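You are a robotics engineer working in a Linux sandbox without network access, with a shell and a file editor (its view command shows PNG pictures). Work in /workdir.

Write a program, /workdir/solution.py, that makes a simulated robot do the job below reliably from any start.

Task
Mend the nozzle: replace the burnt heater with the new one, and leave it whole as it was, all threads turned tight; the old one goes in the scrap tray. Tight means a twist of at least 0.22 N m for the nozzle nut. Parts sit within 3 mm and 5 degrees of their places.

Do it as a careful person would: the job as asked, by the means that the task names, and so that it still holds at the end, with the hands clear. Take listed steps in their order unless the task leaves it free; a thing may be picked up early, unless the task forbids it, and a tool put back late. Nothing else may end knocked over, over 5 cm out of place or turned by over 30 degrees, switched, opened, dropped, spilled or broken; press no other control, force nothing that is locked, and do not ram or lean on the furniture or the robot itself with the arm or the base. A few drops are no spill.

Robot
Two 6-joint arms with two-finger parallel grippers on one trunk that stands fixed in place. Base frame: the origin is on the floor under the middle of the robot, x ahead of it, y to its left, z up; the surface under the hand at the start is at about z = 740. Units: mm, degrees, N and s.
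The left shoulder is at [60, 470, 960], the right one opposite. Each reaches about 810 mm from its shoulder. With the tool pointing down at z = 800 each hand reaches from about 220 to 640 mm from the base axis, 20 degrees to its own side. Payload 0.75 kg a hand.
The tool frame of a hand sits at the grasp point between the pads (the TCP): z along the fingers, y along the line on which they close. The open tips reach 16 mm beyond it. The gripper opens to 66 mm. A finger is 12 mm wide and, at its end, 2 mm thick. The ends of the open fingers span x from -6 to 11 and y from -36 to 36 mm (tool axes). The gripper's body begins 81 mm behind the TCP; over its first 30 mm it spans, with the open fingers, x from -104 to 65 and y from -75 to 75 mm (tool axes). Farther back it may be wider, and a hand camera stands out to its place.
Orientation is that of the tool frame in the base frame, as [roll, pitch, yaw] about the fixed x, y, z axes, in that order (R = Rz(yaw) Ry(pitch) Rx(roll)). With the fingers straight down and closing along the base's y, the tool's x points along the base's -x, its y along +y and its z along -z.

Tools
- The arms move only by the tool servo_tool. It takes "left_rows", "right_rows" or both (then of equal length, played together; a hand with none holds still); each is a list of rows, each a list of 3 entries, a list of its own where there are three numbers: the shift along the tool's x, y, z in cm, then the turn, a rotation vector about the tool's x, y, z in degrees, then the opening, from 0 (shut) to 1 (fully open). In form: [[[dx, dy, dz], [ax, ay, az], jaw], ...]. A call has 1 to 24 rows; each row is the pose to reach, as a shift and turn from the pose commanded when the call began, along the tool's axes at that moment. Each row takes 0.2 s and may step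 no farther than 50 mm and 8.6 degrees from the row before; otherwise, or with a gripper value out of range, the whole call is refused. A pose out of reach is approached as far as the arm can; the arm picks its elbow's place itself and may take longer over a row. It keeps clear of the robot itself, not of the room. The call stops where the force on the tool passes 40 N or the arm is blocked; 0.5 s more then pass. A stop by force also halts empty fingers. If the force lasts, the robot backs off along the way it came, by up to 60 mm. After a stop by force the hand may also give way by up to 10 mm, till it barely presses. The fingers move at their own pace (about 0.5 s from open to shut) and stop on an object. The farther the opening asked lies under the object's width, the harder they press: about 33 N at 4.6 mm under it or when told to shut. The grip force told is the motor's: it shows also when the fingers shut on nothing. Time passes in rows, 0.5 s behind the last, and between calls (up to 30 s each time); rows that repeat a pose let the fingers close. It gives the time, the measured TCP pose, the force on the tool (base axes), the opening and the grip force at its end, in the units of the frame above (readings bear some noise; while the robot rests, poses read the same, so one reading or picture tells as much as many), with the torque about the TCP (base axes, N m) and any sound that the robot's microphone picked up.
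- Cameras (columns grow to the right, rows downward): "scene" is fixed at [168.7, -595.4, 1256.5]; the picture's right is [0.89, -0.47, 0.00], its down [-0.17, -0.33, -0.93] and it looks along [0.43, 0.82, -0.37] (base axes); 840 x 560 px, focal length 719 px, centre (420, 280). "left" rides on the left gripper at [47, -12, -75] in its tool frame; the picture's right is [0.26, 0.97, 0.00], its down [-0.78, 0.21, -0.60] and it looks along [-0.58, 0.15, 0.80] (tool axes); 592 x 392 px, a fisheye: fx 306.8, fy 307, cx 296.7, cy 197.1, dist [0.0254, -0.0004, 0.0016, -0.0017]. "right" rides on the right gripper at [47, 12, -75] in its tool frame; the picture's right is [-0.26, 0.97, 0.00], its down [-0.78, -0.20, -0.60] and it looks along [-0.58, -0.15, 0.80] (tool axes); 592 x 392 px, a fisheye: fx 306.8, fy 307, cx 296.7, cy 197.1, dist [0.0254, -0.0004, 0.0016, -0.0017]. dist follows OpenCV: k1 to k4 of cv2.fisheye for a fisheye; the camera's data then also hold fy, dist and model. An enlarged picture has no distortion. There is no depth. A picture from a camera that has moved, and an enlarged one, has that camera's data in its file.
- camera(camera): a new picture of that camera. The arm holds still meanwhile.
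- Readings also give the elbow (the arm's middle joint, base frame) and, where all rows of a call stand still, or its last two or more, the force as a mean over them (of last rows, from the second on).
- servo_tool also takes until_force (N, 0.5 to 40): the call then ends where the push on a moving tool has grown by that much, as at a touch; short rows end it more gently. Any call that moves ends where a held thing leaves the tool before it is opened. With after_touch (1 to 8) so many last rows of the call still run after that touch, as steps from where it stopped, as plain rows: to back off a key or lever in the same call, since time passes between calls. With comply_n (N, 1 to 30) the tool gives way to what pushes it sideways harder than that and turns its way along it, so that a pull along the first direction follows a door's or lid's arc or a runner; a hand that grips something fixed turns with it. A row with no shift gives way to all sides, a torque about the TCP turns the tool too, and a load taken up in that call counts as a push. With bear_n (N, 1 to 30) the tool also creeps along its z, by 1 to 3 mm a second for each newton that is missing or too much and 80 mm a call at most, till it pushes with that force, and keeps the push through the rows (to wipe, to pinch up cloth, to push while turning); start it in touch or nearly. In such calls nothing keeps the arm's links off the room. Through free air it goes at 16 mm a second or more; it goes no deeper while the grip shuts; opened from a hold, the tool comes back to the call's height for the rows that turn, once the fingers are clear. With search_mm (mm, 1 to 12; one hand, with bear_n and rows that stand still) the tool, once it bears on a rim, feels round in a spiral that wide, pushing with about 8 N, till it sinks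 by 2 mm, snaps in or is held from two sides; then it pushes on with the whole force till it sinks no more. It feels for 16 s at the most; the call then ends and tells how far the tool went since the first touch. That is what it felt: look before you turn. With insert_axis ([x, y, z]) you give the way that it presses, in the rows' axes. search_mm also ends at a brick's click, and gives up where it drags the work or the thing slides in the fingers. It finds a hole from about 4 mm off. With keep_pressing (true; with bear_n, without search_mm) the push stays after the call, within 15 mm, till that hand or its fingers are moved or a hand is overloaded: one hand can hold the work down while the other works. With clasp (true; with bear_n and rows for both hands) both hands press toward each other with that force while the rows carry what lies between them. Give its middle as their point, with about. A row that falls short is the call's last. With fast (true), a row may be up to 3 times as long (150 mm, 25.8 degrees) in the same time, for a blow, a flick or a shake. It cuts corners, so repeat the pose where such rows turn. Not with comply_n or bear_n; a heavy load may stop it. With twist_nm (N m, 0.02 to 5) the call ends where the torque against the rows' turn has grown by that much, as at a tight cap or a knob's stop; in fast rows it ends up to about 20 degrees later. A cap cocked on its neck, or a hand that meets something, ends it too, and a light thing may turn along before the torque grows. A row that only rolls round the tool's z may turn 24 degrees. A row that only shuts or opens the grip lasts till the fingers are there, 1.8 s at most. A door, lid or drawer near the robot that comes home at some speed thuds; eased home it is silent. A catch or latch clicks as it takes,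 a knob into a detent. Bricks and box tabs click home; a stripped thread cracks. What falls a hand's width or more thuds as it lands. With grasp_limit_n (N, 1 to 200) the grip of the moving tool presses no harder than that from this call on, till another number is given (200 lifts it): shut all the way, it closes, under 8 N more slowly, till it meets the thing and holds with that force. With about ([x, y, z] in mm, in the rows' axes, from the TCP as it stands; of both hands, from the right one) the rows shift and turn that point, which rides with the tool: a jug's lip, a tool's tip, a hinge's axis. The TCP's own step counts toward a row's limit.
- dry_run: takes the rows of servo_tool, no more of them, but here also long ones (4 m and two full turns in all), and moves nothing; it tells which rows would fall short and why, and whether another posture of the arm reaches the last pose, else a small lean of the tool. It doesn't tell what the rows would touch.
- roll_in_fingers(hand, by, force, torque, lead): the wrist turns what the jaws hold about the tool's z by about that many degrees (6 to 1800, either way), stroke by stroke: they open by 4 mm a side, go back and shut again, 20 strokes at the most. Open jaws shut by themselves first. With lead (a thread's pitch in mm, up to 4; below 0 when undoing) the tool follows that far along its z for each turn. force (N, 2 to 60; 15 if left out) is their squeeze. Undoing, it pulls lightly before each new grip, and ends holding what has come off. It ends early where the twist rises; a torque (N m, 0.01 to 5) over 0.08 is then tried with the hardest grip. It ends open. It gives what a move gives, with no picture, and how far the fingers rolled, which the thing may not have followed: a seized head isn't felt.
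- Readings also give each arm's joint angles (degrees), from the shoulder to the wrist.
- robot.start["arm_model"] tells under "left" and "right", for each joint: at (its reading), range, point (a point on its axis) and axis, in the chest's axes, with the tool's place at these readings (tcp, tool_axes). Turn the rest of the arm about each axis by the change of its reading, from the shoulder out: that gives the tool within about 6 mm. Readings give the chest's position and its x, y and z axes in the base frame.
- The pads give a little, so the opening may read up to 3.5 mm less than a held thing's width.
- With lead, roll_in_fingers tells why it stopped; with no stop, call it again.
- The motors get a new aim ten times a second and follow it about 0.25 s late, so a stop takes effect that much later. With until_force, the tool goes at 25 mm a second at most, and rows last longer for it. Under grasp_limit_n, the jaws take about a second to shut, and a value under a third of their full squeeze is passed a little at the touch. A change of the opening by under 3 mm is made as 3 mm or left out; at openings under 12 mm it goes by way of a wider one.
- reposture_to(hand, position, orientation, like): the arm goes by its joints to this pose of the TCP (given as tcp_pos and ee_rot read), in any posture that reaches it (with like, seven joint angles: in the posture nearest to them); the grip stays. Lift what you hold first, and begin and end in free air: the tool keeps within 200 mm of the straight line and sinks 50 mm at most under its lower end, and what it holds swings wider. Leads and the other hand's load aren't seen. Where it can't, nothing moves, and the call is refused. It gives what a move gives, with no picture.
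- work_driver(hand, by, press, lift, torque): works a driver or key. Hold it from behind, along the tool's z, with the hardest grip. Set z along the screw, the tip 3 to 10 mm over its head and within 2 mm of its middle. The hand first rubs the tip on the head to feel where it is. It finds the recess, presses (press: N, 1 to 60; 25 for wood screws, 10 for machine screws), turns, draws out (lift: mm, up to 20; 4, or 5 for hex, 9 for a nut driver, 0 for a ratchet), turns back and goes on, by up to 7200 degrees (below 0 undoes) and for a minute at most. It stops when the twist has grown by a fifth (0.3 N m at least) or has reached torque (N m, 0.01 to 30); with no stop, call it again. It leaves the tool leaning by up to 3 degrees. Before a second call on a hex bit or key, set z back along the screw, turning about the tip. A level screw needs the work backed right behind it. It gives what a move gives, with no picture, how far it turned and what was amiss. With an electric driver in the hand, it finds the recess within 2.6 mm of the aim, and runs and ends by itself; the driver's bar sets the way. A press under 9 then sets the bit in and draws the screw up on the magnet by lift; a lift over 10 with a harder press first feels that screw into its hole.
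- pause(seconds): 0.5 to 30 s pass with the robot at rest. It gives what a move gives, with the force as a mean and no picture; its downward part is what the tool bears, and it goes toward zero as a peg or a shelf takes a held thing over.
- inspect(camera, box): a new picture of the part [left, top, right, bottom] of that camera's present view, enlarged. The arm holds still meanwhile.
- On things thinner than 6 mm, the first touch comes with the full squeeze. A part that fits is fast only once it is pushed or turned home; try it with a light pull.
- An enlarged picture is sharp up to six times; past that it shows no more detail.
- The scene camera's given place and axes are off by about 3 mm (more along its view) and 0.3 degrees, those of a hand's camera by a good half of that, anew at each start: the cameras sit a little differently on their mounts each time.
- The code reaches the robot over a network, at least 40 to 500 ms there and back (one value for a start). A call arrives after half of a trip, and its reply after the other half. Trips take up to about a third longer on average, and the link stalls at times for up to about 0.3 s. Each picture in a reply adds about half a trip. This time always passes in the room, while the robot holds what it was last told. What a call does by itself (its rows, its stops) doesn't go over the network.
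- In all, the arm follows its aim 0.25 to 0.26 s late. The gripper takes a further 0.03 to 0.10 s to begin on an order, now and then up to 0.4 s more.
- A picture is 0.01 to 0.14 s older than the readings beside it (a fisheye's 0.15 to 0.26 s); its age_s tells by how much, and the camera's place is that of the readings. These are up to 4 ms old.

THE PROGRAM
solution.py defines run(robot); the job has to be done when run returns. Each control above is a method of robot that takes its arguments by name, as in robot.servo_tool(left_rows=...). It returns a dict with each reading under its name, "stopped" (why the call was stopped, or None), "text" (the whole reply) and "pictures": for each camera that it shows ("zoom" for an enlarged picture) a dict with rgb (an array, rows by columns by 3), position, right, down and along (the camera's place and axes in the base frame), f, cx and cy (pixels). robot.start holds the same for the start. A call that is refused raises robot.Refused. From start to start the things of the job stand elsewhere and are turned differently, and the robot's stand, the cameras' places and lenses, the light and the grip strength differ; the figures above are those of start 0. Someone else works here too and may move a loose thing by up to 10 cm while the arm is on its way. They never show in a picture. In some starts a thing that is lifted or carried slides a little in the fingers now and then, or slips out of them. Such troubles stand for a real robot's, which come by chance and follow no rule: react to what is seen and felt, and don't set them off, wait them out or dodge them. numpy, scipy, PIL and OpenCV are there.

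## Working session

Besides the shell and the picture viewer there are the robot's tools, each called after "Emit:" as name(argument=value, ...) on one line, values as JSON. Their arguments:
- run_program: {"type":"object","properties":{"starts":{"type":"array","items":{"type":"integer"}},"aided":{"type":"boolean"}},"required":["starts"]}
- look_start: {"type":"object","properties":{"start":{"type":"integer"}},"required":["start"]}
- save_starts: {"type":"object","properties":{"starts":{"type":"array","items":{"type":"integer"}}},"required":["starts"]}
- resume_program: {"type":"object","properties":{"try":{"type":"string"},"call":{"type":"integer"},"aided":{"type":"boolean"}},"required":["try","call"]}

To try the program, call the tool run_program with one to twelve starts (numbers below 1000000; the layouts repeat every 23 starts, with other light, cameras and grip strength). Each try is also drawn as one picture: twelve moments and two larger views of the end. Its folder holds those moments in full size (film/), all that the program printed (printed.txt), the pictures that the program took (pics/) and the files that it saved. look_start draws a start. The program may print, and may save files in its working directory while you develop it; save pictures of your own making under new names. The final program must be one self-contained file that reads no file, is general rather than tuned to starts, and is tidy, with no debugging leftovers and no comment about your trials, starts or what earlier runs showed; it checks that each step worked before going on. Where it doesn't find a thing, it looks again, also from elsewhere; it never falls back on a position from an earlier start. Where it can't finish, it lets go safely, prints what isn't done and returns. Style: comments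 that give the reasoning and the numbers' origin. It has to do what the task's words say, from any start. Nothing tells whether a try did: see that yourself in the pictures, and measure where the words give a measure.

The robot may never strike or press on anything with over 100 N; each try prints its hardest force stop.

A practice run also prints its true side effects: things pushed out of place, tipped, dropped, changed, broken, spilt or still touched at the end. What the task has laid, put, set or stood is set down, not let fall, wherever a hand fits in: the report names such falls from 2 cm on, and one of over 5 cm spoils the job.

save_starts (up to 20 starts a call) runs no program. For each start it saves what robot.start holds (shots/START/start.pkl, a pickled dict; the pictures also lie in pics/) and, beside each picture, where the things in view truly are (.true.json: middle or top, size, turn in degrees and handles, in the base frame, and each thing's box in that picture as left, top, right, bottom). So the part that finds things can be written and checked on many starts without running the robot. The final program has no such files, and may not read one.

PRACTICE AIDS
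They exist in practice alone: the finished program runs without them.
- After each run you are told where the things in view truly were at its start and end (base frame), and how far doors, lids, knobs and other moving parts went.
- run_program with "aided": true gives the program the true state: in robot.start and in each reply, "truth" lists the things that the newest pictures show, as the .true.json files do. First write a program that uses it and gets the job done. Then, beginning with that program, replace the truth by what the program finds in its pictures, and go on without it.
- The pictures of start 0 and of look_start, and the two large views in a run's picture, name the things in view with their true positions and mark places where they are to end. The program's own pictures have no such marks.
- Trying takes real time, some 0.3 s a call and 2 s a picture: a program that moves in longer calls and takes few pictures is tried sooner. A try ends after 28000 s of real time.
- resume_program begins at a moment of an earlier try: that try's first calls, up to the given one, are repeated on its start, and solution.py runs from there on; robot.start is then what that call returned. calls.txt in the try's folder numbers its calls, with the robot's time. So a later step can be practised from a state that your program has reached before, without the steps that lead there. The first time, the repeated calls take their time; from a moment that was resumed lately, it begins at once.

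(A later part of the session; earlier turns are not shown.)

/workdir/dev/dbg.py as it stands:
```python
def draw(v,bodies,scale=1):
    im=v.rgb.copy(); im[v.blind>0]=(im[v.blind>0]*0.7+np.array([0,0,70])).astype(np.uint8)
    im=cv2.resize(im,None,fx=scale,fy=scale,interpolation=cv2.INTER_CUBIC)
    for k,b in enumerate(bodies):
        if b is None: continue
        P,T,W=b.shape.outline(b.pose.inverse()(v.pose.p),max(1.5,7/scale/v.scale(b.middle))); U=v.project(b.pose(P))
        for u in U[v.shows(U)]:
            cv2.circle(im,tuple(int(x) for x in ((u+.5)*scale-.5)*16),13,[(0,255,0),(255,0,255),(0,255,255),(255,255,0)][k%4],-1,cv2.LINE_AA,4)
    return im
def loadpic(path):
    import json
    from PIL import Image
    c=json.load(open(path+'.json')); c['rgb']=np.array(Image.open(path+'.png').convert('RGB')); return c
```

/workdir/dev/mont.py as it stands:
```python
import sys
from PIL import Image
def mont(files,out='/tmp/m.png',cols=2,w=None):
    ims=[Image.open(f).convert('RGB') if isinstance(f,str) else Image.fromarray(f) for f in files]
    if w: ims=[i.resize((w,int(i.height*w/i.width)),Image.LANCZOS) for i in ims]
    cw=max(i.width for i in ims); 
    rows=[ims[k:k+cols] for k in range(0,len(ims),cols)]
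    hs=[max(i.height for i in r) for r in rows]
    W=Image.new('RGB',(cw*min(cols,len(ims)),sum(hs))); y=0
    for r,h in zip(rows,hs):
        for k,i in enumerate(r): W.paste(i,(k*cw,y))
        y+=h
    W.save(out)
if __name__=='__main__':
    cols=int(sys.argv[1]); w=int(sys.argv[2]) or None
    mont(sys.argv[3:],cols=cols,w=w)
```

Emit:
run_program(starts=[230,231,232,233,234,235,236,237])

```text
start 230: the program crashed; ended at 94 s after 37 calls; force stops 0; side effects: hn heater is still touched; picture: runs/038_start230/film.png
truly, at the start (base frame, mm): insulating ring middle [490.0, 200.0, 787.0], turned -90.0 degrees; new heater middle [617.0, 241.0, 771.0], turned 145.0 degrees; cover tube middle [490.0, 200.0, 825.0], turned -90.0 degrees; copper tip middle [490.0, 200.0, 877.0], turned -90.0 degrees; nozzle nut middle [490.0, 200.0, 872.0], turned -90.0 degrees; scrap top [560.0, -40.0, 744.0], turned -90.0 degrees; scrap tray middle [560.0, -40.0, 757.0], turned -90.0 degrees
truly, at the end (base frame, mm): insulating ring middle [490.0, 200.0, 787.0], turned -90.0 degrees; new heater middle [617.0, 244.0, 811.0], turned 145.0 degrees; cover tube middle [490.0, 200.0, 825.0], turned -90.0 degrees; copper tip middle [490.0, 200.0, 877.0], turned -90.0 degrees; nozzle nut middle [490.0, 200.0, 872.0], turned -90.0 degrees; scrap top [560.0, -40.0, 744.0], turned -90.0 degrees; leaflet middle [772.0, 193.0, 873.0], turned -92.0 degrees; scrap tray middle [560.0, -40.0, 757.0], turned -90.0 degrees; tip holder middle [570.0, 570.0, 751.0], turned -90.0 degrees; geared core middle [360.0, 580.0, 780.0], turned -81.0 degrees
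Traceback (most recent call last):
  File "solution.py", line 2006, in run
    _run(_Spy(robot)); log('END')
    ~~~~^^^^^^^^^^^^^
  File "solution.py", line 2038, in _run
    arm.move(tools[0].shifted(10 * Z), tools[0], pace=10)
             ~~~~~^^^
IndexError: list index out of range

start 231: the program ran to its end; ended at 813 s after 356 calls; force stops 0; side effects: none; picture: runs/038_start231/film.png
truly, at the start (base frame, mm): insulating ring middle [490.0, 100.0, 787.0], turned -90.0 degrees; new heater middle [613.0, 209.0, 771.0], turned 55.0 degrees; cover tube middle [490.0, 100.0, 825.0], turned -90.0 degrees; copper tip middle [490.0, 100.0, 877.0], turned -90.0 degrees; nozzle nut middle [490.0, 100.0, 872.0], turned -90.0 degrees; scrap top [560.0, -140.0, 744.0], turned -90.0 degrees; scrap tray middle [560.0, -140.0, 757.0], turned -90.0 degrees
truly, at the end (base frame, mm): insulating ring middle [490.0, 100.0, 787.0], turned -90.0 degrees; new heater middle [377.0, 193.0, 771.0], turned -176.0 degrees; cover tube middle [490.0, 100.0, 825.0], turned -90.0 degrees; copper tip middle [490.0, 100.0, 877.0], turned -90.0 degrees; nozzle nut middle [490.0, 100.0, 872.0], turned -90.0 degrees; scrap top [560.0, -140.0, 744.0], turned -90.0 degrees; geared core middle [360.0, 480.0, 780.0], turned -81.0 degrees
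round 0 OK
round 1 OK
round 2 OK

start 232: the program crashed; ended at 488 s after 215 calls; force stops 0; side effects: hn heater is still touched; picture: runs/038_start232/film.png
truly, at the start (base frame, mm): insulating ring middle [490.0, -100.0, 787.0], turned -90.0 degrees; new heater middle [553.0, 41.0, 771.0], turned 146.0 degrees; cover tube middle [490.0, -100.0, 825.0], turned -90.0 degrees; copper tip middle [490.0, -100.0, 877.0], turned -90.0 degrees; nozzle nut middle [490.0, -100.0, 872.0], turned -90.0 degrees; scrap top [560.0, -340.0, 744.0], turned -90.0 degrees; geared core middle [360.0, 280.0, 780.0], turned -81.0 degrees; scrap tray middle [560.0, -340.0, 757.0], turned -90.0 degrees; tip holder middle [570.0, 270.0, 751.0], turned -90.0 degrees
truly, at the end (base frame, mm): insulating ring middle [490.0, -100.0, 787.0], turned -90.0 degrees; new heater middle [368.0, 59.0, 811.0], turned 137.0 degrees; cover tube middle [490.0, -100.0, 825.0], turned -90.0 degrees; copper tip middle [490.0, -100.0, 877.0], turned -90.0 degrees; nozzle nut middle [490.0, -100.0, 872.0], turned -90.0 degrees; scrap top [560.0, -340.0, 744.0], turned -90.0 degrees; geared core middle [360.0, 280.0, 780.0], turned -81.0 degrees; tip holder middle [570.0, 270.0, 751.0], turned -90.0 degrees; leaflet middle [802.0, -41.0, 873.0], turned -81.0 degrees; scrap tray middle [560.0, -340.0, 757.0], turned -90.0 degrees
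round 0 OK
Traceback (most recent call last):
  File "solution.py", line 2006, in run
    _run(_Spy(robot)); log('END')
    ~~~~^^^^^^^^^^^^^
  File "solution.py", line 2038, in _run
    arm.move(tools[0].shifted(10 * Z), tools[0], pace=10)
             ~~~~~^^^
IndexError: list index out of range

start 233: the program ran to its end; ended at 600 s after 302 calls; force stops 0; side effects: hn heater is still touched; picture: runs/038_start233/film.png
truly, at the start (base frame, mm): insulating ring middle [490.0, 100.0, 787.0], turned -90.0 degrees; new heater middle [639.0, 149.0, 771.0], turned 95.0 degrees; cover tube middle [490.0, 100.0, 825.0], turned -90.0 degrees; copper tip middle [490.0, 100.0, 877.0], turned -90.0 degrees; nozzle nut middle [490.0, 100.0, 872.0], turned -90.0 degrees; scrap top [560.0, -140.0, 744.0], turned -90.0 degrees; scrap tray middle [560.0, -140.0, 757.0], turned -90.0 degrees
truly, at the end (base frame, mm): insulating ring middle [490.0, 100.0, 787.0], turned -90.0 degrees; cover tube middle [490.0, 100.0, 825.0], turned -90.0 degrees; copper tip middle [490.0, 100.0, 877.0], turned -90.0 degrees; nozzle nut middle [490.0, 100.0, 872.0], turned -90.0 degrees; scrap top [560.0, -140.0, 744.0], turned -90.0 degrees; geared core middle [360.0, 480.0, 780.0], turned -81.0 degrees
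round 0 OK
round 1 FAILED the new heater was not found

start 234: the program crashed; ended at 94 s after 38 calls; force stops 0; side effects: hn heater is still touched; picture: runs/038_start234/film.png
truly, at the start (base frame, mm): insulating ring middle [490.0, 200.0, 787.0], turned -90.0 degrees; new heater middle [616.0, 153.0, 771.0], turned 48.0 degrees; cover tube middle [490.0, 200.0, 825.0], turned -90.0 degrees; copper tip middle [490.0, 200.0, 877.0], turned -90.0 degrees; nozzle nut middle [490.0, 200.0, 872.0], turned -90.0 degrees; scrap top [560.0, -40.0, 744.0], turned -90.0 degrees; scrap tray middle [560.0, -40.0, 757.0], turned -90.0 degrees; geared core middle [360.0, 580.0, 780.0], turned -81.0 degrees
truly, at the end (base frame, mm): insulating ring middle [490.0, 200.0, 787.0], turned -90.0 degrees; new heater middle [616.0, 155.0, 808.0], turned 48.0 degrees; cover tube middle [490.0, 200.0, 825.0], turned -90.0 degrees; copper tip middle [490.0, 200.0, 877.0], turned -90.0 degrees; nozzle nut middle [490.0, 200.0, 872.0], turned -90.0 degrees; scrap top [560.0, -40.0, 744.0], turned -90.0 degrees; scrap tray middle [560.0, -40.0, 757.0], turned -90.0 degrees; leaflet middle [846.0, 303.0, 873.0], turned -77.0 degrees; tip holder middle [570.0, 570.0, 751.0], turned -90.0 degrees
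Traceback (most recent call last):
  File "solution.py", line 2006, in run
    _run(_Spy(robot)); log('END')
    ~~~~^^^^^^^^^^^^^
  File "solution.py", line 2038, in _run
    arm.move(tools[0].shifted(10 * Z), tools[0], pace=10)
             ~~~~~^^^
IndexError: list index out of range

start 235: the program crashed; ended at 101 s after 36 calls; force stops 0; side effects: hn heater is still touched; picture: runs/038_start235/film.png
truly, at the start (base frame, mm): insulating ring middle [490.0, 100.0, 787.0], turned -90.0 degrees; new heater middle [456.0, 222.0, 771.0], turned 58.0 degrees; cover tube middle [490.0, 100.0, 825.0], turned -90.0 degrees; copper tip middle [490.0, 100.0, 877.0], turned -90.0 degrees; nozzle nut middle [490.0, 100.0, 872.0], turned -90.0 degrees; scrap top [560.0, -140.0, 744.0], turned -90.0 degrees; geared core middle [360.0, 480.0, 780.0], turned -81.0 degrees; scrap tray middle [560.0, -140.0, 757.0], turned -90.0 degrees; tip holder middle [570.0, 470.0, 751.0], turned -90.0 degrees
truly, at the end (base frame, mm): insulating ring middle [490.0, 100.0, 787.0], turned -90.0 degrees; new heater middle [457.0, 223.0, 816.0], turned 59.0 degrees; cover tube middle [490.0, 100.0, 825.0], turned -90.0 degrees; copper tip middle [490.0, 100.0, 877.0], turned -90.0 degrees; nozzle nut middle [490.0, 100.0, 872.0], turned -90.0 degrees; scrap top [560.0, -140.0, 744.0], turned -90.0 degrees; geared core middle [360.0, 480.0, 780.0], turned -81.0 degrees; tip holder middle [570.0, 470.0, 751.0], turned -90.0 degrees; scrap tray middle [560.0, -140.0, 757.0], turned -90.0 degrees; leaflet middle [888.0, 79.0, 873.0], turned -92.0 degrees
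Traceback (most recent call last):
  File "solution.py", line 2006, in run
    _run(_Spy(robot)); log('END')
    ~~~~^^^^^^^^^^^^^
  File "solution.py", line 2038, in _run
    arm.move(tools[0].shifted(10 * Z), tools[0], pace=10)
             ~~~~~^^^
IndexError: list index out of range

start 236: the program crashed; ended at 95 s after 40 calls; force stops 0; side effects: hn heater is still touched; picture: runs/038_start236/film.png
truly, at the start (base frame, mm): insulating ring middle [490.0, 100.0, 787.0], turned -90.0 degrees; new heater middle [499.0, 280.0, 771.0], turned -139.0 degrees; cover tube middle [490.0, 100.0, 825.0], turned -90.0 degrees; copper tip middle [490.0, 100.0, 877.0], turned -90.0 degrees; nozzle nut middle [490.0, 100.0, 872.0], turned -90.0 degrees; scrap top [560.0, -140.0, 744.0], turned -90.0 degrees; scrap tray middle [560.0, -140.0, 757.0], turned -90.0 degrees
truly, at the end (base frame, mm): insulating ring middle [490.0, 100.0, 787.0], turned -90.0 degrees; new heater middle [502.0, 277.0, 813.0], turned -141.0 degrees; cover tube middle [490.0, 100.0, 825.0], turned -90.0 degrees; copper tip middle [490.0, 100.0, 877.0], turned -90.0 degrees; nozzle nut middle [490.0, 100.0, 872.0], turned -90.0 degrees; scrap top [560.0, -140.0, 744.0], turned -90.0 degrees; tip holder middle [570.0, 470.0, 751.0], turned -90.0 degrees; geared core middle [360.0, 480.0, 780.0], turned -81.0 degrees; leaflet middle [803.0, 52.0, 873.0], turned -83.0 degrees; scrap tray middle [560.0, -140.0, 757.0], turned -90.0 degrees
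Traceback (most recent call last):
  File "solution.py", line 2006, in run
    _run(_Spy(robot)); log('END')
    ~~~~^^^^^^^^^^^^^
  File "solution.py", line 2038, in _run
    arm.move(tools[0].shifted(10 * Z), tools[0], pace=10)
             ~~~~~^^^
IndexError: list index out of range

start 237: the program ran to its end; ended at 899 s after 362 calls; force stops 0; side effects: none; picture: runs/038_start237/film.png
truly, at the start (base frame, mm): insulating ring middle [490.0, -150.0, 787.0], turned -90.0 degrees; new heater middle [529.0, 98.0, 771.0], turned 47.0 degrees; cover tube middle [490.0, -150.0, 825.0], turned -90.0 degrees; copper tip middle [490.0, -150.0, 877.0], turned -90.0 degrees; nozzle nut middle [490.0, -150.0, 872.0], turned -90.0 degrees; scrap top [560.0, -390.0, 744.0], turned -90.0 degrees; geared core middle [360.0, 230.0, 780.0], turned -81.0 degrees
truly, at the end (base frame, mm): insulating ring middle [490.0, -150.0, 787.0], turned -90.0 degrees; new heater middle [353.0, 43.0, 771.0], turned -10.0 degrees; cover tube middle [490.0, -150.0, 825.0], turned -90.0 degrees; copper tip middle [490.0, -150.0, 877.0], turned -90.0 degrees; nozzle nut middle [490.0, -150.0, 872.0], turned -90.0 degrees; scrap top [560.0, -390.0, 744.0], turned -90.0 degrees; geared core middle [360.0, 230.0, 780.0], turned -81.0 degrees
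round 0 OK
round 1 OK
round 2 OK
```

```bash
cd /workdir; for s in 231 232 233 237; do echo == $s; grep -E "NOTE|STOP" runs/038_start$s/log.txt | cut -c1-200; done; ls runs/038_start233/pics | tail -5
```

```text
== 231
[117s #43] NOTE INJECT drop new heater [238.77 326.9  778.57] [0.3  0.53 0.79]
[181s #69] NOTE roll out [246.23 321.94 753.53] [ 0.76  0.65 -0.01] [237.8  338.06 769.7 ] [-0.31  0.   -0.95] 21.15
[353s #151] NOTE bring new heater left tilt 70.00 from [279.61 274.3  742.8 ] [ 0.78  0.62 -0.05] to [372.81 196.26 755.15] [0.87 0.5  0.  ]
[431s #186] NOTE bring new heater left tilt 42.00 from [375.23 195.78 756.25] [0.87 0.5  0.  ] to [447.81 271.26 771.  ] [0. 0. 1.]
[487s #210] NOTE ROUND OK
[543s #233] NOTE INJECT drop new heater [233.17 165.5  779.61] [-0.61  0.07  0.79]
[604s #267] NOTE bring new heater left tilt 42.00 from [211.65 156.82 754.83] [-0.99  0.11  0.04] to [372.81 196.26 771.  ] [0. 0. 1.]
[664s #291] NOTE ROUND OK
[710s #308] NOTE INJECT drop new heater [202.49 120.07 775.67] [ 0.   -0.01  1.  ]
[751s #333] NOTE bring new heater left tilt 15.00 from [195.76 121.58 769.04] [ 0.04 -0.01  1.  ] to [372.81 196.26 771.  ] [0. 0. 1.]
[806s #355] NOTE ROUND OK
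== 232
[117s #47] NOTE INJECT drop new heater [211.28 149.91 779.17] [-0.46 -0.42  0.79]
[157s #68] NOTE roll out [219.42 140.1  759.23] [ 0.69  0.72 -0.01] [209.41 154.74 775.39] [-0.31  0.   -0.95] 21.15
[222s #95] NOTE roll out [255.34 102.92 758.48] [ 0.71  0.7  -0.  ] [245.7  117.93 774.64] [-0.31  0.   -0.95] 21.15
[320s #148] NOTE bring new heater left tilt 90.00 from [286.79  66.07 756.53] [ 0.74  0.67 -0.02] to [351.16 -50.25 755.15] [0.5  0.87 0.  ]
[400s #180] NOTE bring new heater left tilt 42.00 from [349.7  -50.93 755.32] [0.51 0.86 0.  ] to [372.15  54.24 771.  ] [0. 0. 1.]
[457s #203] NOTE ROUND OK
== 233
[109s #41] NOTE INJECT drop new heater [229.61 -17.93 778.1 ] [0.58 0.21 0.79]
[199s #80] NOTE bring new heater left tilt 42.00 from [237.99  -8.52 758.41] [ 0.89  0.45 -0.01] to [398.09 -55.09 771.  ] [0. 0. 1.]
[263s #105] NOTE ROUND OK
[320s #125] NOTE INJECT drop new heater [235.75 130.73 778.74] [-0.49  0.37  0.79]
[592s #300] NOTE ROUND FAILED the new heater was not found
== 237
[136s #50] NOTE INJECT drop new heater [237.28 226.05 778.81] [-0.23 -0.56  0.79]
[187s #73] NOTE roll out [213.9  226.32 757.97] [0.55 0.83 0.01] [201.54 238.04 774.14] [-0.31  0.   -0.95] 21.15
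[263s #102] NOTE roll out [260.37 194.58 757.08] [0.59 0.8  0.03] [248.63 207.16 773.25] [-0.31  0.   -0.95] 21.15
[344s #140] NOTE bring new heater left tilt 90.00 from [304.09 161.   756.69] [0.66 0.75 0.02] to [347.45 -37.02 755.15] [0.5  0.87 0.  ]
[431s #172] NOTE bring new heater left tilt 42.00 from [353.7  -41.9  756.88] [0.5  0.87 0.01] to [333.35  44.24 771.  ] [0. 0. 1.]
[493s #196] NOTE ROUND OK
[537s #212] NOTE INJECT drop new heater [202.31   7.11 779.12] [ 0.59 -0.17  0.79]
[623s #251] NOTE bring new heater left tilt 42.00 from [216.75  17.67 758.23] [-0.98  0.18 -0.01] to [358.35  44.24 771.  ] [0. 0. 1.]
[687s #275] NOTE ROUND OK
[743s #299] NOTE INJECT drop new heater [232.12 337.94 778.86] [-0.47 -0.39  0.79]
[824s #337] NOTE bring new heater left tilt 42.00 from [201.06 354.45 757.6 ] [ 0.85  0.53 -0.  ] to [358.35  44.24 771.  ] [0. 0. 1.]
[892s #361] NOTE ROUND OK
338_zoom.png
339_zoom.json
339_zoom.png
341_right.json
341_right.png
```

```bash
cd /workdir; sed -n '/#125/,$p' runs/038_start233/log.txt | grep -vE "0\.[012][0-9] \[" | cut -c1-170 | head -40; ls runs/038_start233/pics | grep -v zoom | grep png | tr '\n' ' '
```

```text
[320s #125]   follow _run<run 16 at [233.2  134.   784.88] miss [ 0.24 -0.09  0.25] way [-1  1  1 -1 -1  1] lag [-0.14 -0.14  0.18 -0.19 -0.46 -0.03]
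[320s #125] NOTE INJECT drop new heater [235.75 130.73 778.74] [-0.49  0.37  0.79]
[324s #127]   follow _run<run 7 at [226.   159.8  852.88] miss [ 1.1  -0.02  2.18] way [ 1 -1  1  1  1 -1] lag [ 0.1  -1.89 -0.04  0.18  0.23 -0.43]
[329s #128]   follow stand_off<look_down 16 at [260.8  185.2  980.68] miss [-0.4  -0.7  -0.68] way [ 1  1 -1  1  1 -1] lag [ 0.04 -0.03 -0.75  0.05  0.3  -0.24]
[340s #140]   follow stand_off<look_down 6 at [260.2  122.5  979.98] miss [ 1.21 -0.93  0.02] way [-1  1  1  0 -1 -1] lag [-0.16  0.03 -0.34 -0.02  0.04  0.02]
[350s #152]   follow travel<stand_off 3 at [260.8   91.   981.08] miss [-0.   -0.9  -1.08] way [-1  1 -1  1  1 -1] lag [-0.14 -0.28 -0.49 -0.08 -0.16 -0.07]
[369s #165]   follow rest<outlooks 40 at [ 200.8   204.8  1079.18] miss [-0.13  0.    0.82] way [-1 -1  1  1  1 -1] lag [-0.1  -1.83  0.1   0.11  0.03 -0.7 ]
[369s #167] fit f073 sight<search new heater 0.40 [550.47 426.04 755.18] axis [-0.43 57.29] share 1.00
[369s #168] fit f074 sight<examine new heater 0.36 [551.02 426.07 754.69] axis [ 1.79 57.26] share 1.00
[369s #169] fit f075 sight<search new heater 0.39 [550.35 425.63 755.15] axis [-0.23 57.3 ] share 1.00
[369s #170] fit f076 sight<examine new heater 0.36 [543.09 415.21 759.17] axis [ 1.82 57.26] share 1.00
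[369s #173] fit f079 sight<search new heater 0.41 [552.24 430.01 753.7 ] axis [ 0.61 57.29] share 1.00
[369s #174] fit f080 sight<examine new heater 0.37 [546.79 420.89 757.04] axis [ 2.36 57.23] share 1.00
[398s #181]   follow stand_off<look_down 39 at [259.4  188.8  980.08] miss [ 0.62  0.3  -0.08] way [ 1  1  1  1 -1  1] lag [ 0.27 -0.21  0.17 -0.12 -0.51  0.48]
[416s #194]   follow stand_off<look_down 41 at [ 301.    110.   1040.58] miss [-0.12 -0.41 -0.58] way [-1  1 -1  1  1 -1] lag [-0.12 -0.23 -0.79  0.02  0.25 -0.23]
[416s #196] fit f096 sight<search new heater 0.34 [556.96 429.24 755.16] axis [ 0.09 57.3 ] share 1.00
[416s #197] fit f097 sight<examine new heater 0.32 [572.85 450.32 733.62] axis [-0.37 57.29] share 1.00
[427s #204]   follow rest<use 10 at [ 201.3   205.5  1079.08] miss [ 0.25 -0.77  0.92] way [-1 -1  1 -1 -1 -1] lag [-0.27 -1.61 -0.15 -0.01 -0.02 -0.25]
[438s #207]   follow stand_off<look_down 40 at [ 260.32 -100.56  980.22] miss [-0.28  0.2  -0.22] way [-1  1  1 -1 -1 -1] lag [-0.09 -0.05 -0.12  0.02  0.17 -0.27]
[456s #220]   follow rest<use 40 at [ 200.79 -205.86 1080.92] miss [ 0.45  0.3  -0.92] way [ 1 -1  1 -1  1  1] lag [ 0.19 -1.47  0.11 -0.03  0.05  0.3 ]
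[466s #223]   follow stand_off<look_down 39 at [315.1  421.8  980.88] miss [ 0.33 -0.48 -0.88] way [ 1  1  1  1 -1  1] lag [ 0.09  0.23 -0.03  0.01 -0.1   0.21]
[484s #235]   follow stand_off<look_down 39 at [ 288.     23.4  1041.88] miss [-1.3  -0.57 -1.88] way [-1  1 -1 -1 -1 -1] lag [-0.12 -0.39 -0.36 -0.14 -0.17 -0.22]
[496s #243]   follow stand_off<look_down 26 at [ 337.3   465.9  1039.28] miss [ 0.07 -0.51  0.72] way [ 1 -1  1  1  1 -1] lag [ 0.04 -1.76 -0.06  0.05  0.31  0.01]
[496s #245] fit f128 sight<search new heater 0.52 [561.43 435.5  755.32] axis [-0.3 57.3] share 1.00
[496s #246] fit f129 sight<examine new heater 0.51 [569.42 434.5  743.31] axis [ 0.59 57.28] share 1.00
[505s #251]   follow stand_off<look_down 11 at [ 486.8   457.2  1041.68] miss [ 0.13 -0.09 -1.68] way [-1  1 -1  1  1  1] lag [-0.05 -0.07 -0.74 -0.09  0.22  0.3 ]
[505s #252] fit f134 sight<examine new heater 0.55 [565.97 435.3  741.45] axis [ 0.09 57.29] share 1.00
[511s #253]   follow stand_off<look_down 15 at [ 488.9   218.5  1038.78] miss [2.82 0.08 1.22] way [-1 -1  1 -1 -1  1] lag [-0.15 -2.21 -0.6   0.1  -0.26  0.  ]
[511s #255] fit f135 sight<search new heater 0.42 [540.73 462.99 755.19] axis [57.29 -0.33] share 1.00
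[511s #256] fit f136 sight<examine new heater 0.35 [544.8  459.45 744.9 ] axis [57.21 -1.75] share 1.00
[518s #257]   follow rest<use 18 at [ 200.6   205.2  1079.58] miss [ 0.32 -0.01  0.42] way [-1 -1  1  1  1 -1] lag [-0.19 -1.67  0.    0.19  0.16 -0.14]
[524s #259]   follow stand_off<look_down 16 at [ 455.76 -165.23 1039.42] miss [ 0.29 -1.08  0.58] way [-1  1 -1  1 -1 -1] lag [-0.17 -0.18 -1.07 -0.07  0.06  0.11]
[530s #264]   follow rest<use 16 at [ 201.21 -206.16 1080.92] miss [ 0.52  0.8  -0.92] way [ 1 -1  1 -1  1  1] lag [ 0.23 -1.44  0.05  0.03  0.14 -0.05]
[537s #266]   follow stand_off<look_down 22 at [ 545.    348.7  1040.78] miss [ 0.01  0.33 -0.78] way [ 1  1 -1  1  1  1] lag [ 0.16  0.15 -1.48  0.1   0.85  0.  ]
[537s #268] fit f140 sight<search new heater 0.42 [548.51 451.24 755.39] axis [57.29 -0.14] share 1.00
[537s #269] fit f141 sight<examine new heater 0.39 [547.5  451.17 755.59] axis [57.   -1.54] share 1.00
[547s #270]   follow rest<use 22 at [ 200.9   205.4  1079.38] miss [ 0.35 -0.37  0.62] way [-1 -1  1 -1 -1 -1] lag [-0.26 -1.73  0.02  0.1  -0.27 -0.26]
[557s #273]   follow stand_off<look_down 39 at [ 288.86 -346.85  980.62] miss [-0.07 -0.5  -0.62] way [-1  1  1 -1 -1 -1] lag [-0.27  0.13  0.02  0.04 -0.07 -0.18]
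[579s #287]   follow stand_off<look_down 53 at [ 305.4  -385.53 1039.22] miss [0.31 0.3  0.78] way [-1  1 -1 -1  1  1] lag [ 0.02 -0.18 -0.88 -0.12  0.23  0.46]
[592s #299]   follow stand_off<look_down 18 at [ 559.99 -459.1  1039.42] miss [-0.21  0.    0.58] way [-1  1 -1  0  1 -1] lag [-0.16 -0.85 -0.03  0.12 -0.42 -0.05]
000_left.png 000_right.png 000_scene.png 008_scene.png 009_scene.png 013_scene.png 037_left.png 070_right.png 089_right.png 094_left.png 096_left.png 101_right.png 103_right.png 137_left.png 160_left.png 173_left.png 185_left.png 199_scene.png 216_left.png 230_left.png 243_right.png 261_left.png 273_left.png 282_left.png 292_left.png 299_right.png 306_left.png 314_right.png 329_right.png 341_right.png 
```

```bash
cd /workdir; p=runs/038_start233; python3 dev/mont.py 3 590 $p/pics/160_left.png $p/pics/173_left.png $p/pics/185_left.png $p/pics/230_left.png $p/f129.jpg $p/f134.jpg
```

```text
(no output)
```

View /tmp/m.png

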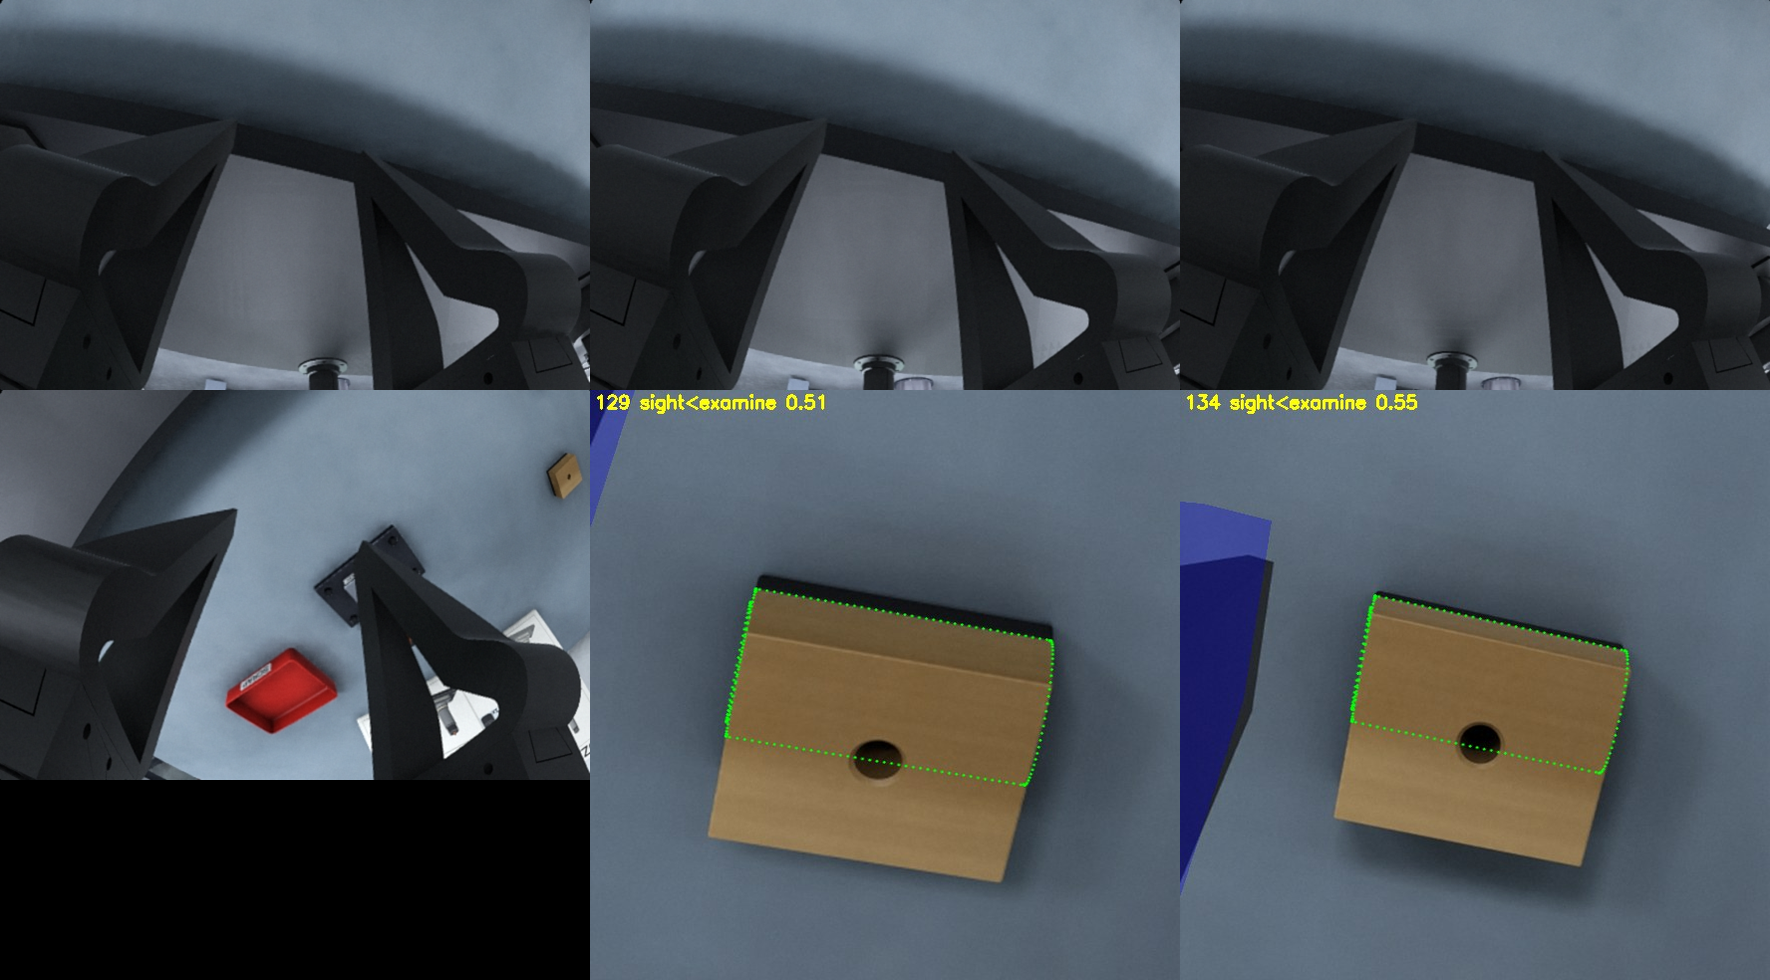

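```bash
cd /workdir; cat src/b_vision.py
```

```text
# ---------------------------------------------------------------- pictures

# A change in brightness of 4 % a pixel counts half.  Stronger edges gain little, so glare can't outvote faint rims.
CLEAR_EDGE = 0.04


class Camera:
    """Place and lens of the camera that took a picture."""

    def __init__(self, picture):
        u, _, vt = np.linalg.svd(np.array([picture[k] for k in ("right", "down", "along")], float).T)
        self.pose = Pose(picture["position"], u @ vt)
        self.size = np.array(np.shape(picture["rgb"])[1::-1])
        self.focal = np.array([picture["f"], picture.get("fy", picture["f"])], float)
        self.centre = np.array([picture["cx"], picture["cy"]], float) - 0.5
        self.fisheye = picture.get("dist") if picture.get("model") == "fisheye" else None

    def moved(self, motion):
        other = copy.copy(self)
        other.pose = motion @ self.pose
        return other

    def project(self, points):
        local = (np.asarray(points, float) - self.pose.p) @ self.pose.R
        flat, depth = local[..., :2], local[..., 2:]
        if self.fisheye is None:
            return self.centre + self.focal * flat / np.maximum(depth, 1.0)
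        off = np.maximum(np.linalg.norm(flat, axis=-1, keepdims=True), 1e-9)
        theta = np.minimum(np.arctan2(off, depth), 1.5)
        bent = theta * (1 + sum(k * theta ** (2 * i + 2) for i, k in enumerate(self.fisheye)))
        return self.centre + self.focal * flat * bent / off

    def directions(self, points, tangents):
        """Unit vectors in the picture along edges that run through these points."""
        along = self.project(points + 0.1 * tangents) - self.project(points)
        return along / (np.linalg.norm(along, axis=-1, keepdims=True) + 1e-12)

    def scale(self, point):
        """Pixels for one millimetre at this point."""
        return self.focal[0] / np.linalg.norm(point - self.pose.p)

    def box(self, points, margin):
        """The part of the frame that holds these points and `margin` mm around them."""
        pixels, margin = self.project(points), margin * self.scale(points.mean(0))
        low = np.clip(pixels.min(0) - margin, 0, self.size - 40)
        high = np.clip(pixels.max(0) + margin, low + 40, self.size)
        return [int(v) for v in (*low, *high)]


class View(Camera):
    """A picture with its camera."""

    def __init__(self, picture):
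        super().__init__(picture)
        self.rgb = np.ascontiguousarray(np.asarray(picture["rgb"])[..., :3])
        # Logarithms make an edge equally strong in bright and dim light.
        self.log = cv2.GaussianBlur(np.log(self.rgb.astype(np.float32) + 20), (0, 0), 0.8)
        self.blind = np.zeros(self.rgb.shape[:2], np.uint8)
        self.cache = {}

    def masked(self, hulls):
        """The same view, blind wherever one of these convex clouds of points stands."""
        other = copy.copy(self)
        other.blind = self.blind.copy()
        for points in hulls:
            points = points[(points - self.pose.p) @ self.pose.axis > 5]
            if len(points) > 2:
                pixels = np.clip(self.project(points), -20000, 20000).astype(np.int32)
                cv2.fillConvexPoly(other.blind, cv2.convexHull(pixels), 1)
        return other

    def pick(self, image, pixels, shrink=1):
        """Values of an image at pixels; the image may be smaller than the picture."""
        at = ((pixels + 0.5) / shrink).astype(int)
        return image[np.clip(at[..., 1], 0, image.shape[0] - 1), np.clip(at[..., 0], 0, image.shape[1] - 1)]

    def frames(self, pixels):
        return ((pixels > 2) & (pixels < self.size - 3)).all(-1)

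    def shows(self, pixels):
        return self.frames(pixels) & (self.pick(self.blind, pixels) == 0)

    def edge_maps(self, shrink):
        """Edge strength (0 to 1) for eight edge directions, in a shrunk copy of the picture."""
        if shrink not in self.cache:
            small = cv2.resize(self.log, None, fx=1 / shrink, fy=1 / shrink, interpolation=cv2.INTER_AREA)
            gx, gy = cv2.Sobel(small, cv2.CV_32F, 1, 0) / 8, cv2.Sobel(small, cv2.CV_32F, 0, 1) / 8
            maps = []
            for a in np.arange(8) * np.pi / 8:
                across = np.linalg.norm(gy * np.cos(a) - gx * np.sin(a), axis=2)
                along = np.linalg.norm(gx * np.cos(a) + gy * np.sin(a), axis=2)
                edge = np.maximum(across - along - 0.005, 0)  # the offset takes out the grain
                maps.append(cv2.GaussianBlur(edge / (edge + CLEAR_EDGE), (0, 0), 0.6))
            self.cache[shrink] = np.array(maps)
        return self.cache[shrink]

    def table_colour(self):
        """The grey-blue in which this picture shows the work top in front of the robot.

        Dark and reddish spots are other things.  A close-up without enough table takes it as in even light.
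        """
        pixels = self.project(np.array([450, 0, TABLE]) + grid(240, 2, X, 3 * Y))
        colours = self.pick(self.rgb, pixels[self.shows(pixels)]).astype(float)
        colours = colours[(colours.min(1) > 55) & (colours[:, 0] < 1.12 * colours[:, 2])]
        return np.median(colours, axis=0) if len(colours) > 50 else np.array([115, 127, 135])

    def colour_map(self, colour):
        """Where the picture has the named colour.  Dividing by the table's colour takes out light and cast."""
        if colour not in self.cache:
            smooth = cv2.GaussianBlur(self.rgb.astype(np.float32), (0, 0), 1.0)
            r, g, b = ((smooth + 4) / (self.table_colour() + 4)).transpose(2, 0, 1)
            light = (r + g + b) / 3
            # The tray shows 3.5 to 5 times as much red as green, and steel that mirrors it about half of that.
            # Round steel is up to 1.35 times as light as the table, the leaflet's paper 1.5 times and more;
            # a flat face can mirror the lamp all over.  Copper shows three times as much red as blue,
            # the burnt heater at least 1.3 times, the black nut and plate equal amounts.
            red, dark = (r > 2.6 * g) & (r > 2.6 * b), (light < 0.6) & (r < 2.6 * g)
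            steel = (light > 0.3) & ((r < 1.4 * b) | (r < 2.6 * g) & (g < 1.15 * b))
            tests = {"red": red,
                     "not red": ~red,
                     "brass": (r > 1.35 * b) & (g > 1.15 * b) & (g > 0.6 * r) & (b < 1.1),
                     "copper": r > 1.8 * b,
                     "dark": dark,
                     "burnt": dark & (r > 1.15 * b),
                     "steel": steel & (light < 1.45),
                     "flat steel": steel,
                     "table": (light > 0.55) & (light < 1.35) & (r < 1.2 * b) & (r > 0.8 * b)}
            self.cache[colour] = tests[colour].astype(np.float32)
        return self.cache[colour]

    def on_edge(self, pixels, strength=0.35):
        return self.pick(self.edge_maps(2).max(0), pixels, 2) > strength

    def cluttered(self, pixels, strength=0.35):
        """Which pixels show an edge of this strength, or another colour than the table's."""
        return self.on_edge(pixels, strength) | (self.pick(self.colour_map("table"), pixels) == 0)

    def is_bare(self, spot, radius):
        offsets = grid(radius, 3)
        pixels = self.project(spot + offsets[np.linalg.norm(offsets, axis=1) < radius])
        return self.shows(pixels).all() and not self.cluttered(pixels).any()

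    def table_round(self, body):
        """The share of a body's surroundings that has the colour of the table or the tray."""
        ring = self.masked(body.hulls(20)).blind > self.masked(body.hulls(6)).blind
        return (self.colour_map("table") + self.colour_map("red"))[ring].sum() / max(ring.sum(), 1)

    def patches(self, shape):
        """Up to ten places on the table that stand out from their surroundings by a shape's size and colour.

        In the deck's shadow everything is dark, so there edges alone count.
        """
        step = 4
        places = MIDDLE + shape.height / 2 * Z + grid(700, step)
        pixels, side = self.project(places), round(np.sqrt(len(places)))
        coloured = self.cluttered(pixels) * self.pick(self.colour_map(shape.solids[0].colour), pixels)
        hits = (self.shows(pixels) * np.where(is_by_deck(places), self.on_edge(pixels), coloured)).reshape(side, side)
        middle, round_about = (cv2.GaussianBlur(hits, (0, 0), k * shape.radius / step) for k in (1, 4))
        reachable = (places[:, 0] > DECK_FRONT - 10) & (places[:, 0] < 760)  # the arms get no farther
        sharp = np.linalg.norm(places - self.pose.p, axis=1) < 2.2 * self.focal[0]  # a pixel spans under 2.2 mm
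        score, found = (middle - round_about).ravel() * reachable * sharp, []
        while len(found) < 10 and score.max() > 0.12:
            found.append(places[score.argmax()])
            score[np.linalg.norm(places - found[-1], axis=1) < 3.5 * shape.radius] = 0
        return found

    def profiles(self, pixels, across, reach):
        """Edge strength on a line across each outline point, from -reach to reach pixels."""
        along = np.c_[-across[:, 1], across[:, 0]]
        strips = (pixels[:, None, None] + np.arange(-reach - 1, reach + 2)[:, None, None] * across[:, None, None]
                  + np.array([-2, 0, 2])[:, None] * along[:, None, None])
        flat = strips.reshape(len(pixels), -1, 2).astype(np.float32)
        values = cv2.remap(self.log, flat[..., 0], flat[..., 1], cv2.INTER_LINEAR,
                           borderMode=cv2.BORDER_REPLICATE).reshape(strips.shape[:3] + (3,)).mean(2)
        return np.linalg.norm(values[:, 2:] - values[:, :-2], axis=2) / 2


def rate_colour(view, body, offsets):
    """For each offset of a body, how far its surface has the right colours (1: fully)."""
    rating = np.ones(len(offsets))
    for colour, patch in body.shape.swatches(body.pose.inverse()(view.pose.p)):
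        pixels = view.project(body.pose(patch) + offsets[:, None])
        seen = view.shows(pixels)
        hits = (view.pick(view.colour_map(colour), pixels) * seen).sum(1)
        # Glare and shade spoil some points, so six in ten earn full marks.
        rating *= 0.25 + 0.75 * np.minimum((hits + 0.5) / (0.6 * seen.sum(1) + 0.6), 1)
    return rating


def rate_edges(view, body, offsets, spacing):
    """For each offset of a body, how far edges lie within about `spacing` mm of its outline."""
    points, tangents, weights = body.shape.outline(body.pose.inverse()(view.pose.p), max(2.5, body.shape.radius / 12))
    points, weights = body.pose(points), np.sqrt(weights)
    along = view.directions(points, tangents @ body.pose.R.T)
    direction = np.round(np.arctan2(along[:, 1], along[:, 0]) / np.pi * 8).astype(int) % 8
    shrink = int(np.clip(round(0.55 * spacing * view.scale(body.middle)), 1, 12))
    pixels = view.project(points + offsets[:, None])
    seen, strength = view.shows(pixels) * weights, np.zeros(pixels.shape[:2])
    for k, edges in enumerate(view.edge_maps(shrink)):
        strength[:, direction == k] = view.pick(edges, pixels[:, direction == k], shrink)
    # A body of which less than half shows can't earn full marks.
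    return (strength * seen).sum(1) / np.maximum(seen.sum(1), 0.5 * weights.sum())


def grid(reach, spacing, first=X, second=Y):
    """Offsets on a square grid in the plane of two directions."""
    steps = spacing * np.arange(-np.ceil(reach / spacing), np.ceil(reach / spacing) + 1)
    return (steps[:, None, None] * first + steps[:, None] * second).reshape(-1, 3)


def shortlist(view, bodies, offsets, spacing, keep):
    """Try each body at all offsets; the best placings of the best few, and as many runners-up.

    At this coarse scale a shadow's edge or a streak of light can outdo the true outline.
    """
    winners, runners_up = [], []
    for body in bodies:
        colour = rate_colour(view, body, offsets)
        if colour.max() > 0.3:
            likely = colour >= min(0.6, colour.max())
            rating = colour[likely] * rate_edges(view, body, offsets[likely], spacing)
            best = np.argsort(-rating)[:150]
            places = offsets[likely][best]
            beaten = np.tril(np.linalg.norm(places[:, None] - places, axis=2) < 1.5 * spacing, -1).any(1)
            peaks = [(rating[best[k]], body.shifted(places[k])) for k in np.flatnonzero(~beaten)[:4]]
            winners += peaks[:1]
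            runners_up += peaks[1:]
    return [body for found in (winners, runners_up) for _, body in sorted(found, key=lambda peak: -peak[0])[:keep]]


def sweep(view, bodies, reach, spacing, keep=4):
    """Slide bodies up to `reach` mm over the table; the best placings.

    The area is cut into tiles so small that one outline serves for a whole tile.
    """
    middle = bodies[0].middle
    tile = min(max(0.12 * np.linalg.norm(middle - view.pose.p), 8 * spacing), 2 * reach)
    tiles = [step for step in grid(reach - tile / 2, tile)
             if view.frames(view.project(middle + step + grid(tile / 2, tile / 4))).any()]
    return shortlist(view, [body.shifted(step) for step in tiles for body in bodies],
                     grid(tile / 2, spacing), spacing, keep)


def slopes(view, points, across, pivot):
    """Pixels by which points move across their edges for a shift (mm) and a turn (radians) about the pivot."""
    pixels = view.project(points)
    shift = np.stack([((view.project(points + 0.01 * e) - pixels) * across).sum(1) / 0.01 for e in (X, Y, Z)], 1)
    return np.c_[shift, np.cross(points - pivot, shift)]


def nudged(body, step):
    return body.turned(Rotation.from_rotvec(step[3:]).as_matrix()).shifted(step[:3])


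def holding(body, stiffness):
    """What holds a pose in a fit.  No edge tells a round part's spin, so that is locked."""
    spin = np.r_[0, 0, 0, body.pose.axis] * body.shape.round
    return np.diag(stiffness) + 1e8 * np.outer(spin, spin)


def visible_outline(view, body):
    """The outline that shows: its points, their unit normals in the picture, weights, and shares of the whole.

    Rims that are seen edge on crowd together in the picture; their shares are less by as much.
    """
    pose, scale = body.pose, view.scale(body.middle)
    points, tangents, weights = body.shape.outline(pose.inverse()(view.pose.p), max(0.8, 3 / scale))
    pixels = view.project(pose(points))
    seen = view.shows(pixels) & (weights > 0)
    shares = weights / KDTree(pixels).query_ball_point(pixels, max(1.5 * scale, 4), return_length=True)
    along = view.directions(pose(points[seen]), tangents[seen] @ pose.R.T)
    return points[seen], np.c_[along[:, 1], -along[:, 0]], weights[seen], shares[seen] / shares.sum()


def refine(view, start, slack, stiffness, needed):
    """Fit a body that is within `slack` mm of its place to the picture's edges.

    stiffness holds the pose where the edges don't settle it.  Returns the fitted body and its
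    support: the share of its outline that lies on edges, less for wrong colours, and less if not
    the needed share of it is in view, since a bit of outline would fit any edge.
    """
    body, scale = start, view.scale(start.middle)
    # The search narrows to 0.22 mm, less than the gap between a chamfer's two edges.
    for blur in np.geomspace(max(slack * scale, 2.0), max(0.22 * scale, 1.0), 5 if slack > 1 else 3):
        points, across, weights, shares = visible_outline(view, body)
        if len(points) < 15:
            return start, 0.0
        pixels, reach = view.project(body.pose(points)), int(3 * blur) + 2
        profile = view.profiles(pixels, across, reach)
        a, b, c = profile[:, :-2], profile[:, 1:-1], profile[:, 2:]
        peak = (b > a) & (b >= c) & (b > 0.012)
        where = np.arange(1 - reach, reach) + np.where(peak, (a - c) / np.minimum(a - 2 * b + c, -1e-9) / 2, 0)
        strength = np.where(peak, b / (b + CLEAR_EDGE), 0)
        for _ in range(6):  # Gauss-Newton steps, each point drawn to its likeliest edge
            world = body.pose(points)
            gaps = where - ((view.project(world) - pixels) * across).sum(1)[:, None]
            pull = strength * np.exp(-0.5 * (gaps / blur) ** 2)
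            gap, match = gaps[np.arange(len(gaps)), pull.argmax(1)], pull.max(1)
            slope, weight = slopes(view, world, across, body.middle), match * weights / blur ** 2
            drift = np.r_[body.middle - start.middle, np.radians(rotvec(body.pose.R @ start.pose.R.T))]
            normal = slope.T @ (slope * weight[:, None]) + holding(body, stiffness)
            body = nudged(body, np.linalg.solve(normal, slope.T @ (weight * gap) - stiffness * drift))
    support = np.average(match, weights=shares) * min(1.0, shares.sum() / needed) ** 2
    return body, support * rate_colour(view, body, np.zeros((1, 3)))[0]


def rate_ends(view, body):
    """Support for what tells a part's ends apart: the opening, unless it is seen edge on, and the cover's groove.

    The nut's groove tells nothing, since its knurl ends in a like line near the other end.
    """
    def rate(rims):
        solids = [Solid(shape.radius, solid.low, solid.high, 0.0) for solid in shape.solids]
        return refine(view, Body(Shape("rims", solids, rims), body.pose), 0.6, np.repeat([30, 1e5], 3), 0.01)[1]

    shape, sight = body.shape, view.pose.p - body.middle
    facing = np.interp(abs(sight @ body.pose.axis) / np.linalg.norm(sight), [0.15, 0.5], [0, 1])
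    groove = rate([rim for rim in shape.rims if rim[0] >= shape.radius]) if shape is COVER else 0
    return groove + facing * rate([rim for rim in shape.rims if rim[0] < shape.radius])


def hops(view, body, stiffness):
    """Poses some way off in the least certain directions, each with the millimetres by which its outline has moved."""
    points, across, weights, _ = visible_outline(view, body)
    lever = np.repeat([1, body.shape.height / 2], 3)  # makes turns comparable with shifts
    slope = slopes(view, body.pose(points), across, body.middle) / max(0.45 * view.scale(body.middle), 1.5)
    normal = slope.T @ (slope * weights[:, None]) / weights.sum() + holding(body, stiffness)
    values, vectors = np.linalg.eigh(normal / np.outer(lever, lever))
    steps = (vectors / np.sqrt(values)).T[:6 - body.shape.round] / lever
    return [(nudged(body, size * step), 0.45 * abs(size)) for step in steps for size in (0.6, -0.6, 2, -2, 5, -5)]


def best_fit(view, guesses, slack, leeway, needed=0.3):
    """Refine several guesses; the winner and its support.

    leeway is (mm, degrees) that the pose may be off, each one number or three for the room's axes.
    Windings, grooves and chamfers give edges side by side, so the winner hops to get off a wrong one.
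    """
    stiffness = 1 / np.r_[np.broadcast_to(leeway[0], 3), np.radians(np.broadcast_to(leeway[1], 3))] ** 2
    best, support, starts = None, 0.0, [(guess, slack) for guess in guesses]
    for _ in range(5):
        body, rating = max((refine(view, *start, stiffness, needed) for start in starts),
                           key=lambda fit: fit[1], default=(None, 0.0))
        if rating < support + 0.01:
            break
        best, support = body, rating
        if support < 0.2:  # nothing like it
            break
        starts = [(hop, max(0.6, 0.66 * moved)) for hop, moved in hops(view, best, stiffness)]
    return best, support
```

```bash
cd /workdir; cat dev/refit.py; cat dev/off.py; ls runs/*/f*.pkl | wc -l
```

```text
"""load the saved fits of a run"""
exec(open('/workdir/dev/off.py').read())
import hashlib, os
SHAPES = {s.name: s for s in (NUT, COVER, OLD_HEATER, NEW_HEATER, TRAY)}
def fits(d, want=lambda f: True):
    idx = d + '/md5.pkl'
    if not os.path.exists(idx):
        from PIL import Image
        pickle.dump({hashlib.md5(np.ascontiguousarray(np.asarray(Image.open(p))[..., :3]).tobytes()).hexdigest(): p for p in glob.glob(d + '/pics/*.png')}, open(idx, 'wb'))
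    pics = pickle.load(open(idx, 'rb'))
    for p in sorted(glob.glob(d + '/f*.pkl')):
        f = pickle.load(open(p, 'rb'))
        if not want(f) or f['md5'] not in pics: continue
        view = View(loadpic(pics[f['md5']][:-4])); view.pose = Pose(*f['pose']); view.blind = cv2.imdecode(f['blind'], 0)
        shape = SHAPES.get(f['shape'])
        if shape is None:
            solids = []
            for v in f['solids']:
                s = Solid(1, 0, 1); vars(s).update(v); solids.append(s)
            shape = Shape(f['shape'], solids)
        yield p, f, view, shape
"""offline harness"""
import glob, pickle, json, sys
src = ''.join(open(f).read() for f in sorted(glob.glob('/workdir/src/[a-z]_*.py')))
def note(*a): print('NOTE', *a)
exec(compile(src, 'sol', 'exec'))
exec(open('/workdir/dev/dbg.py').read())
np.set_printoptions(precision=2, suppress=True, linewidth=200)
class Fake:
    class Refused(Exception): pass
    def __init__(s, n): s.start = pickle.load(open(f'/workdir/shots/{n}/start.pkl', 'rb'))
def mkjob(n, nozzle, yaw=0):
    job = Job(Fake(n)); job.base = Pose([*nozzle, TABLE], turn(Z, yaw)); job.arm = job.nearest_arm(job.base.p)
    job.loose[TRAY] = standing(TRAY, job.base.p + [70, -240, 0])
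    return job
15277
```

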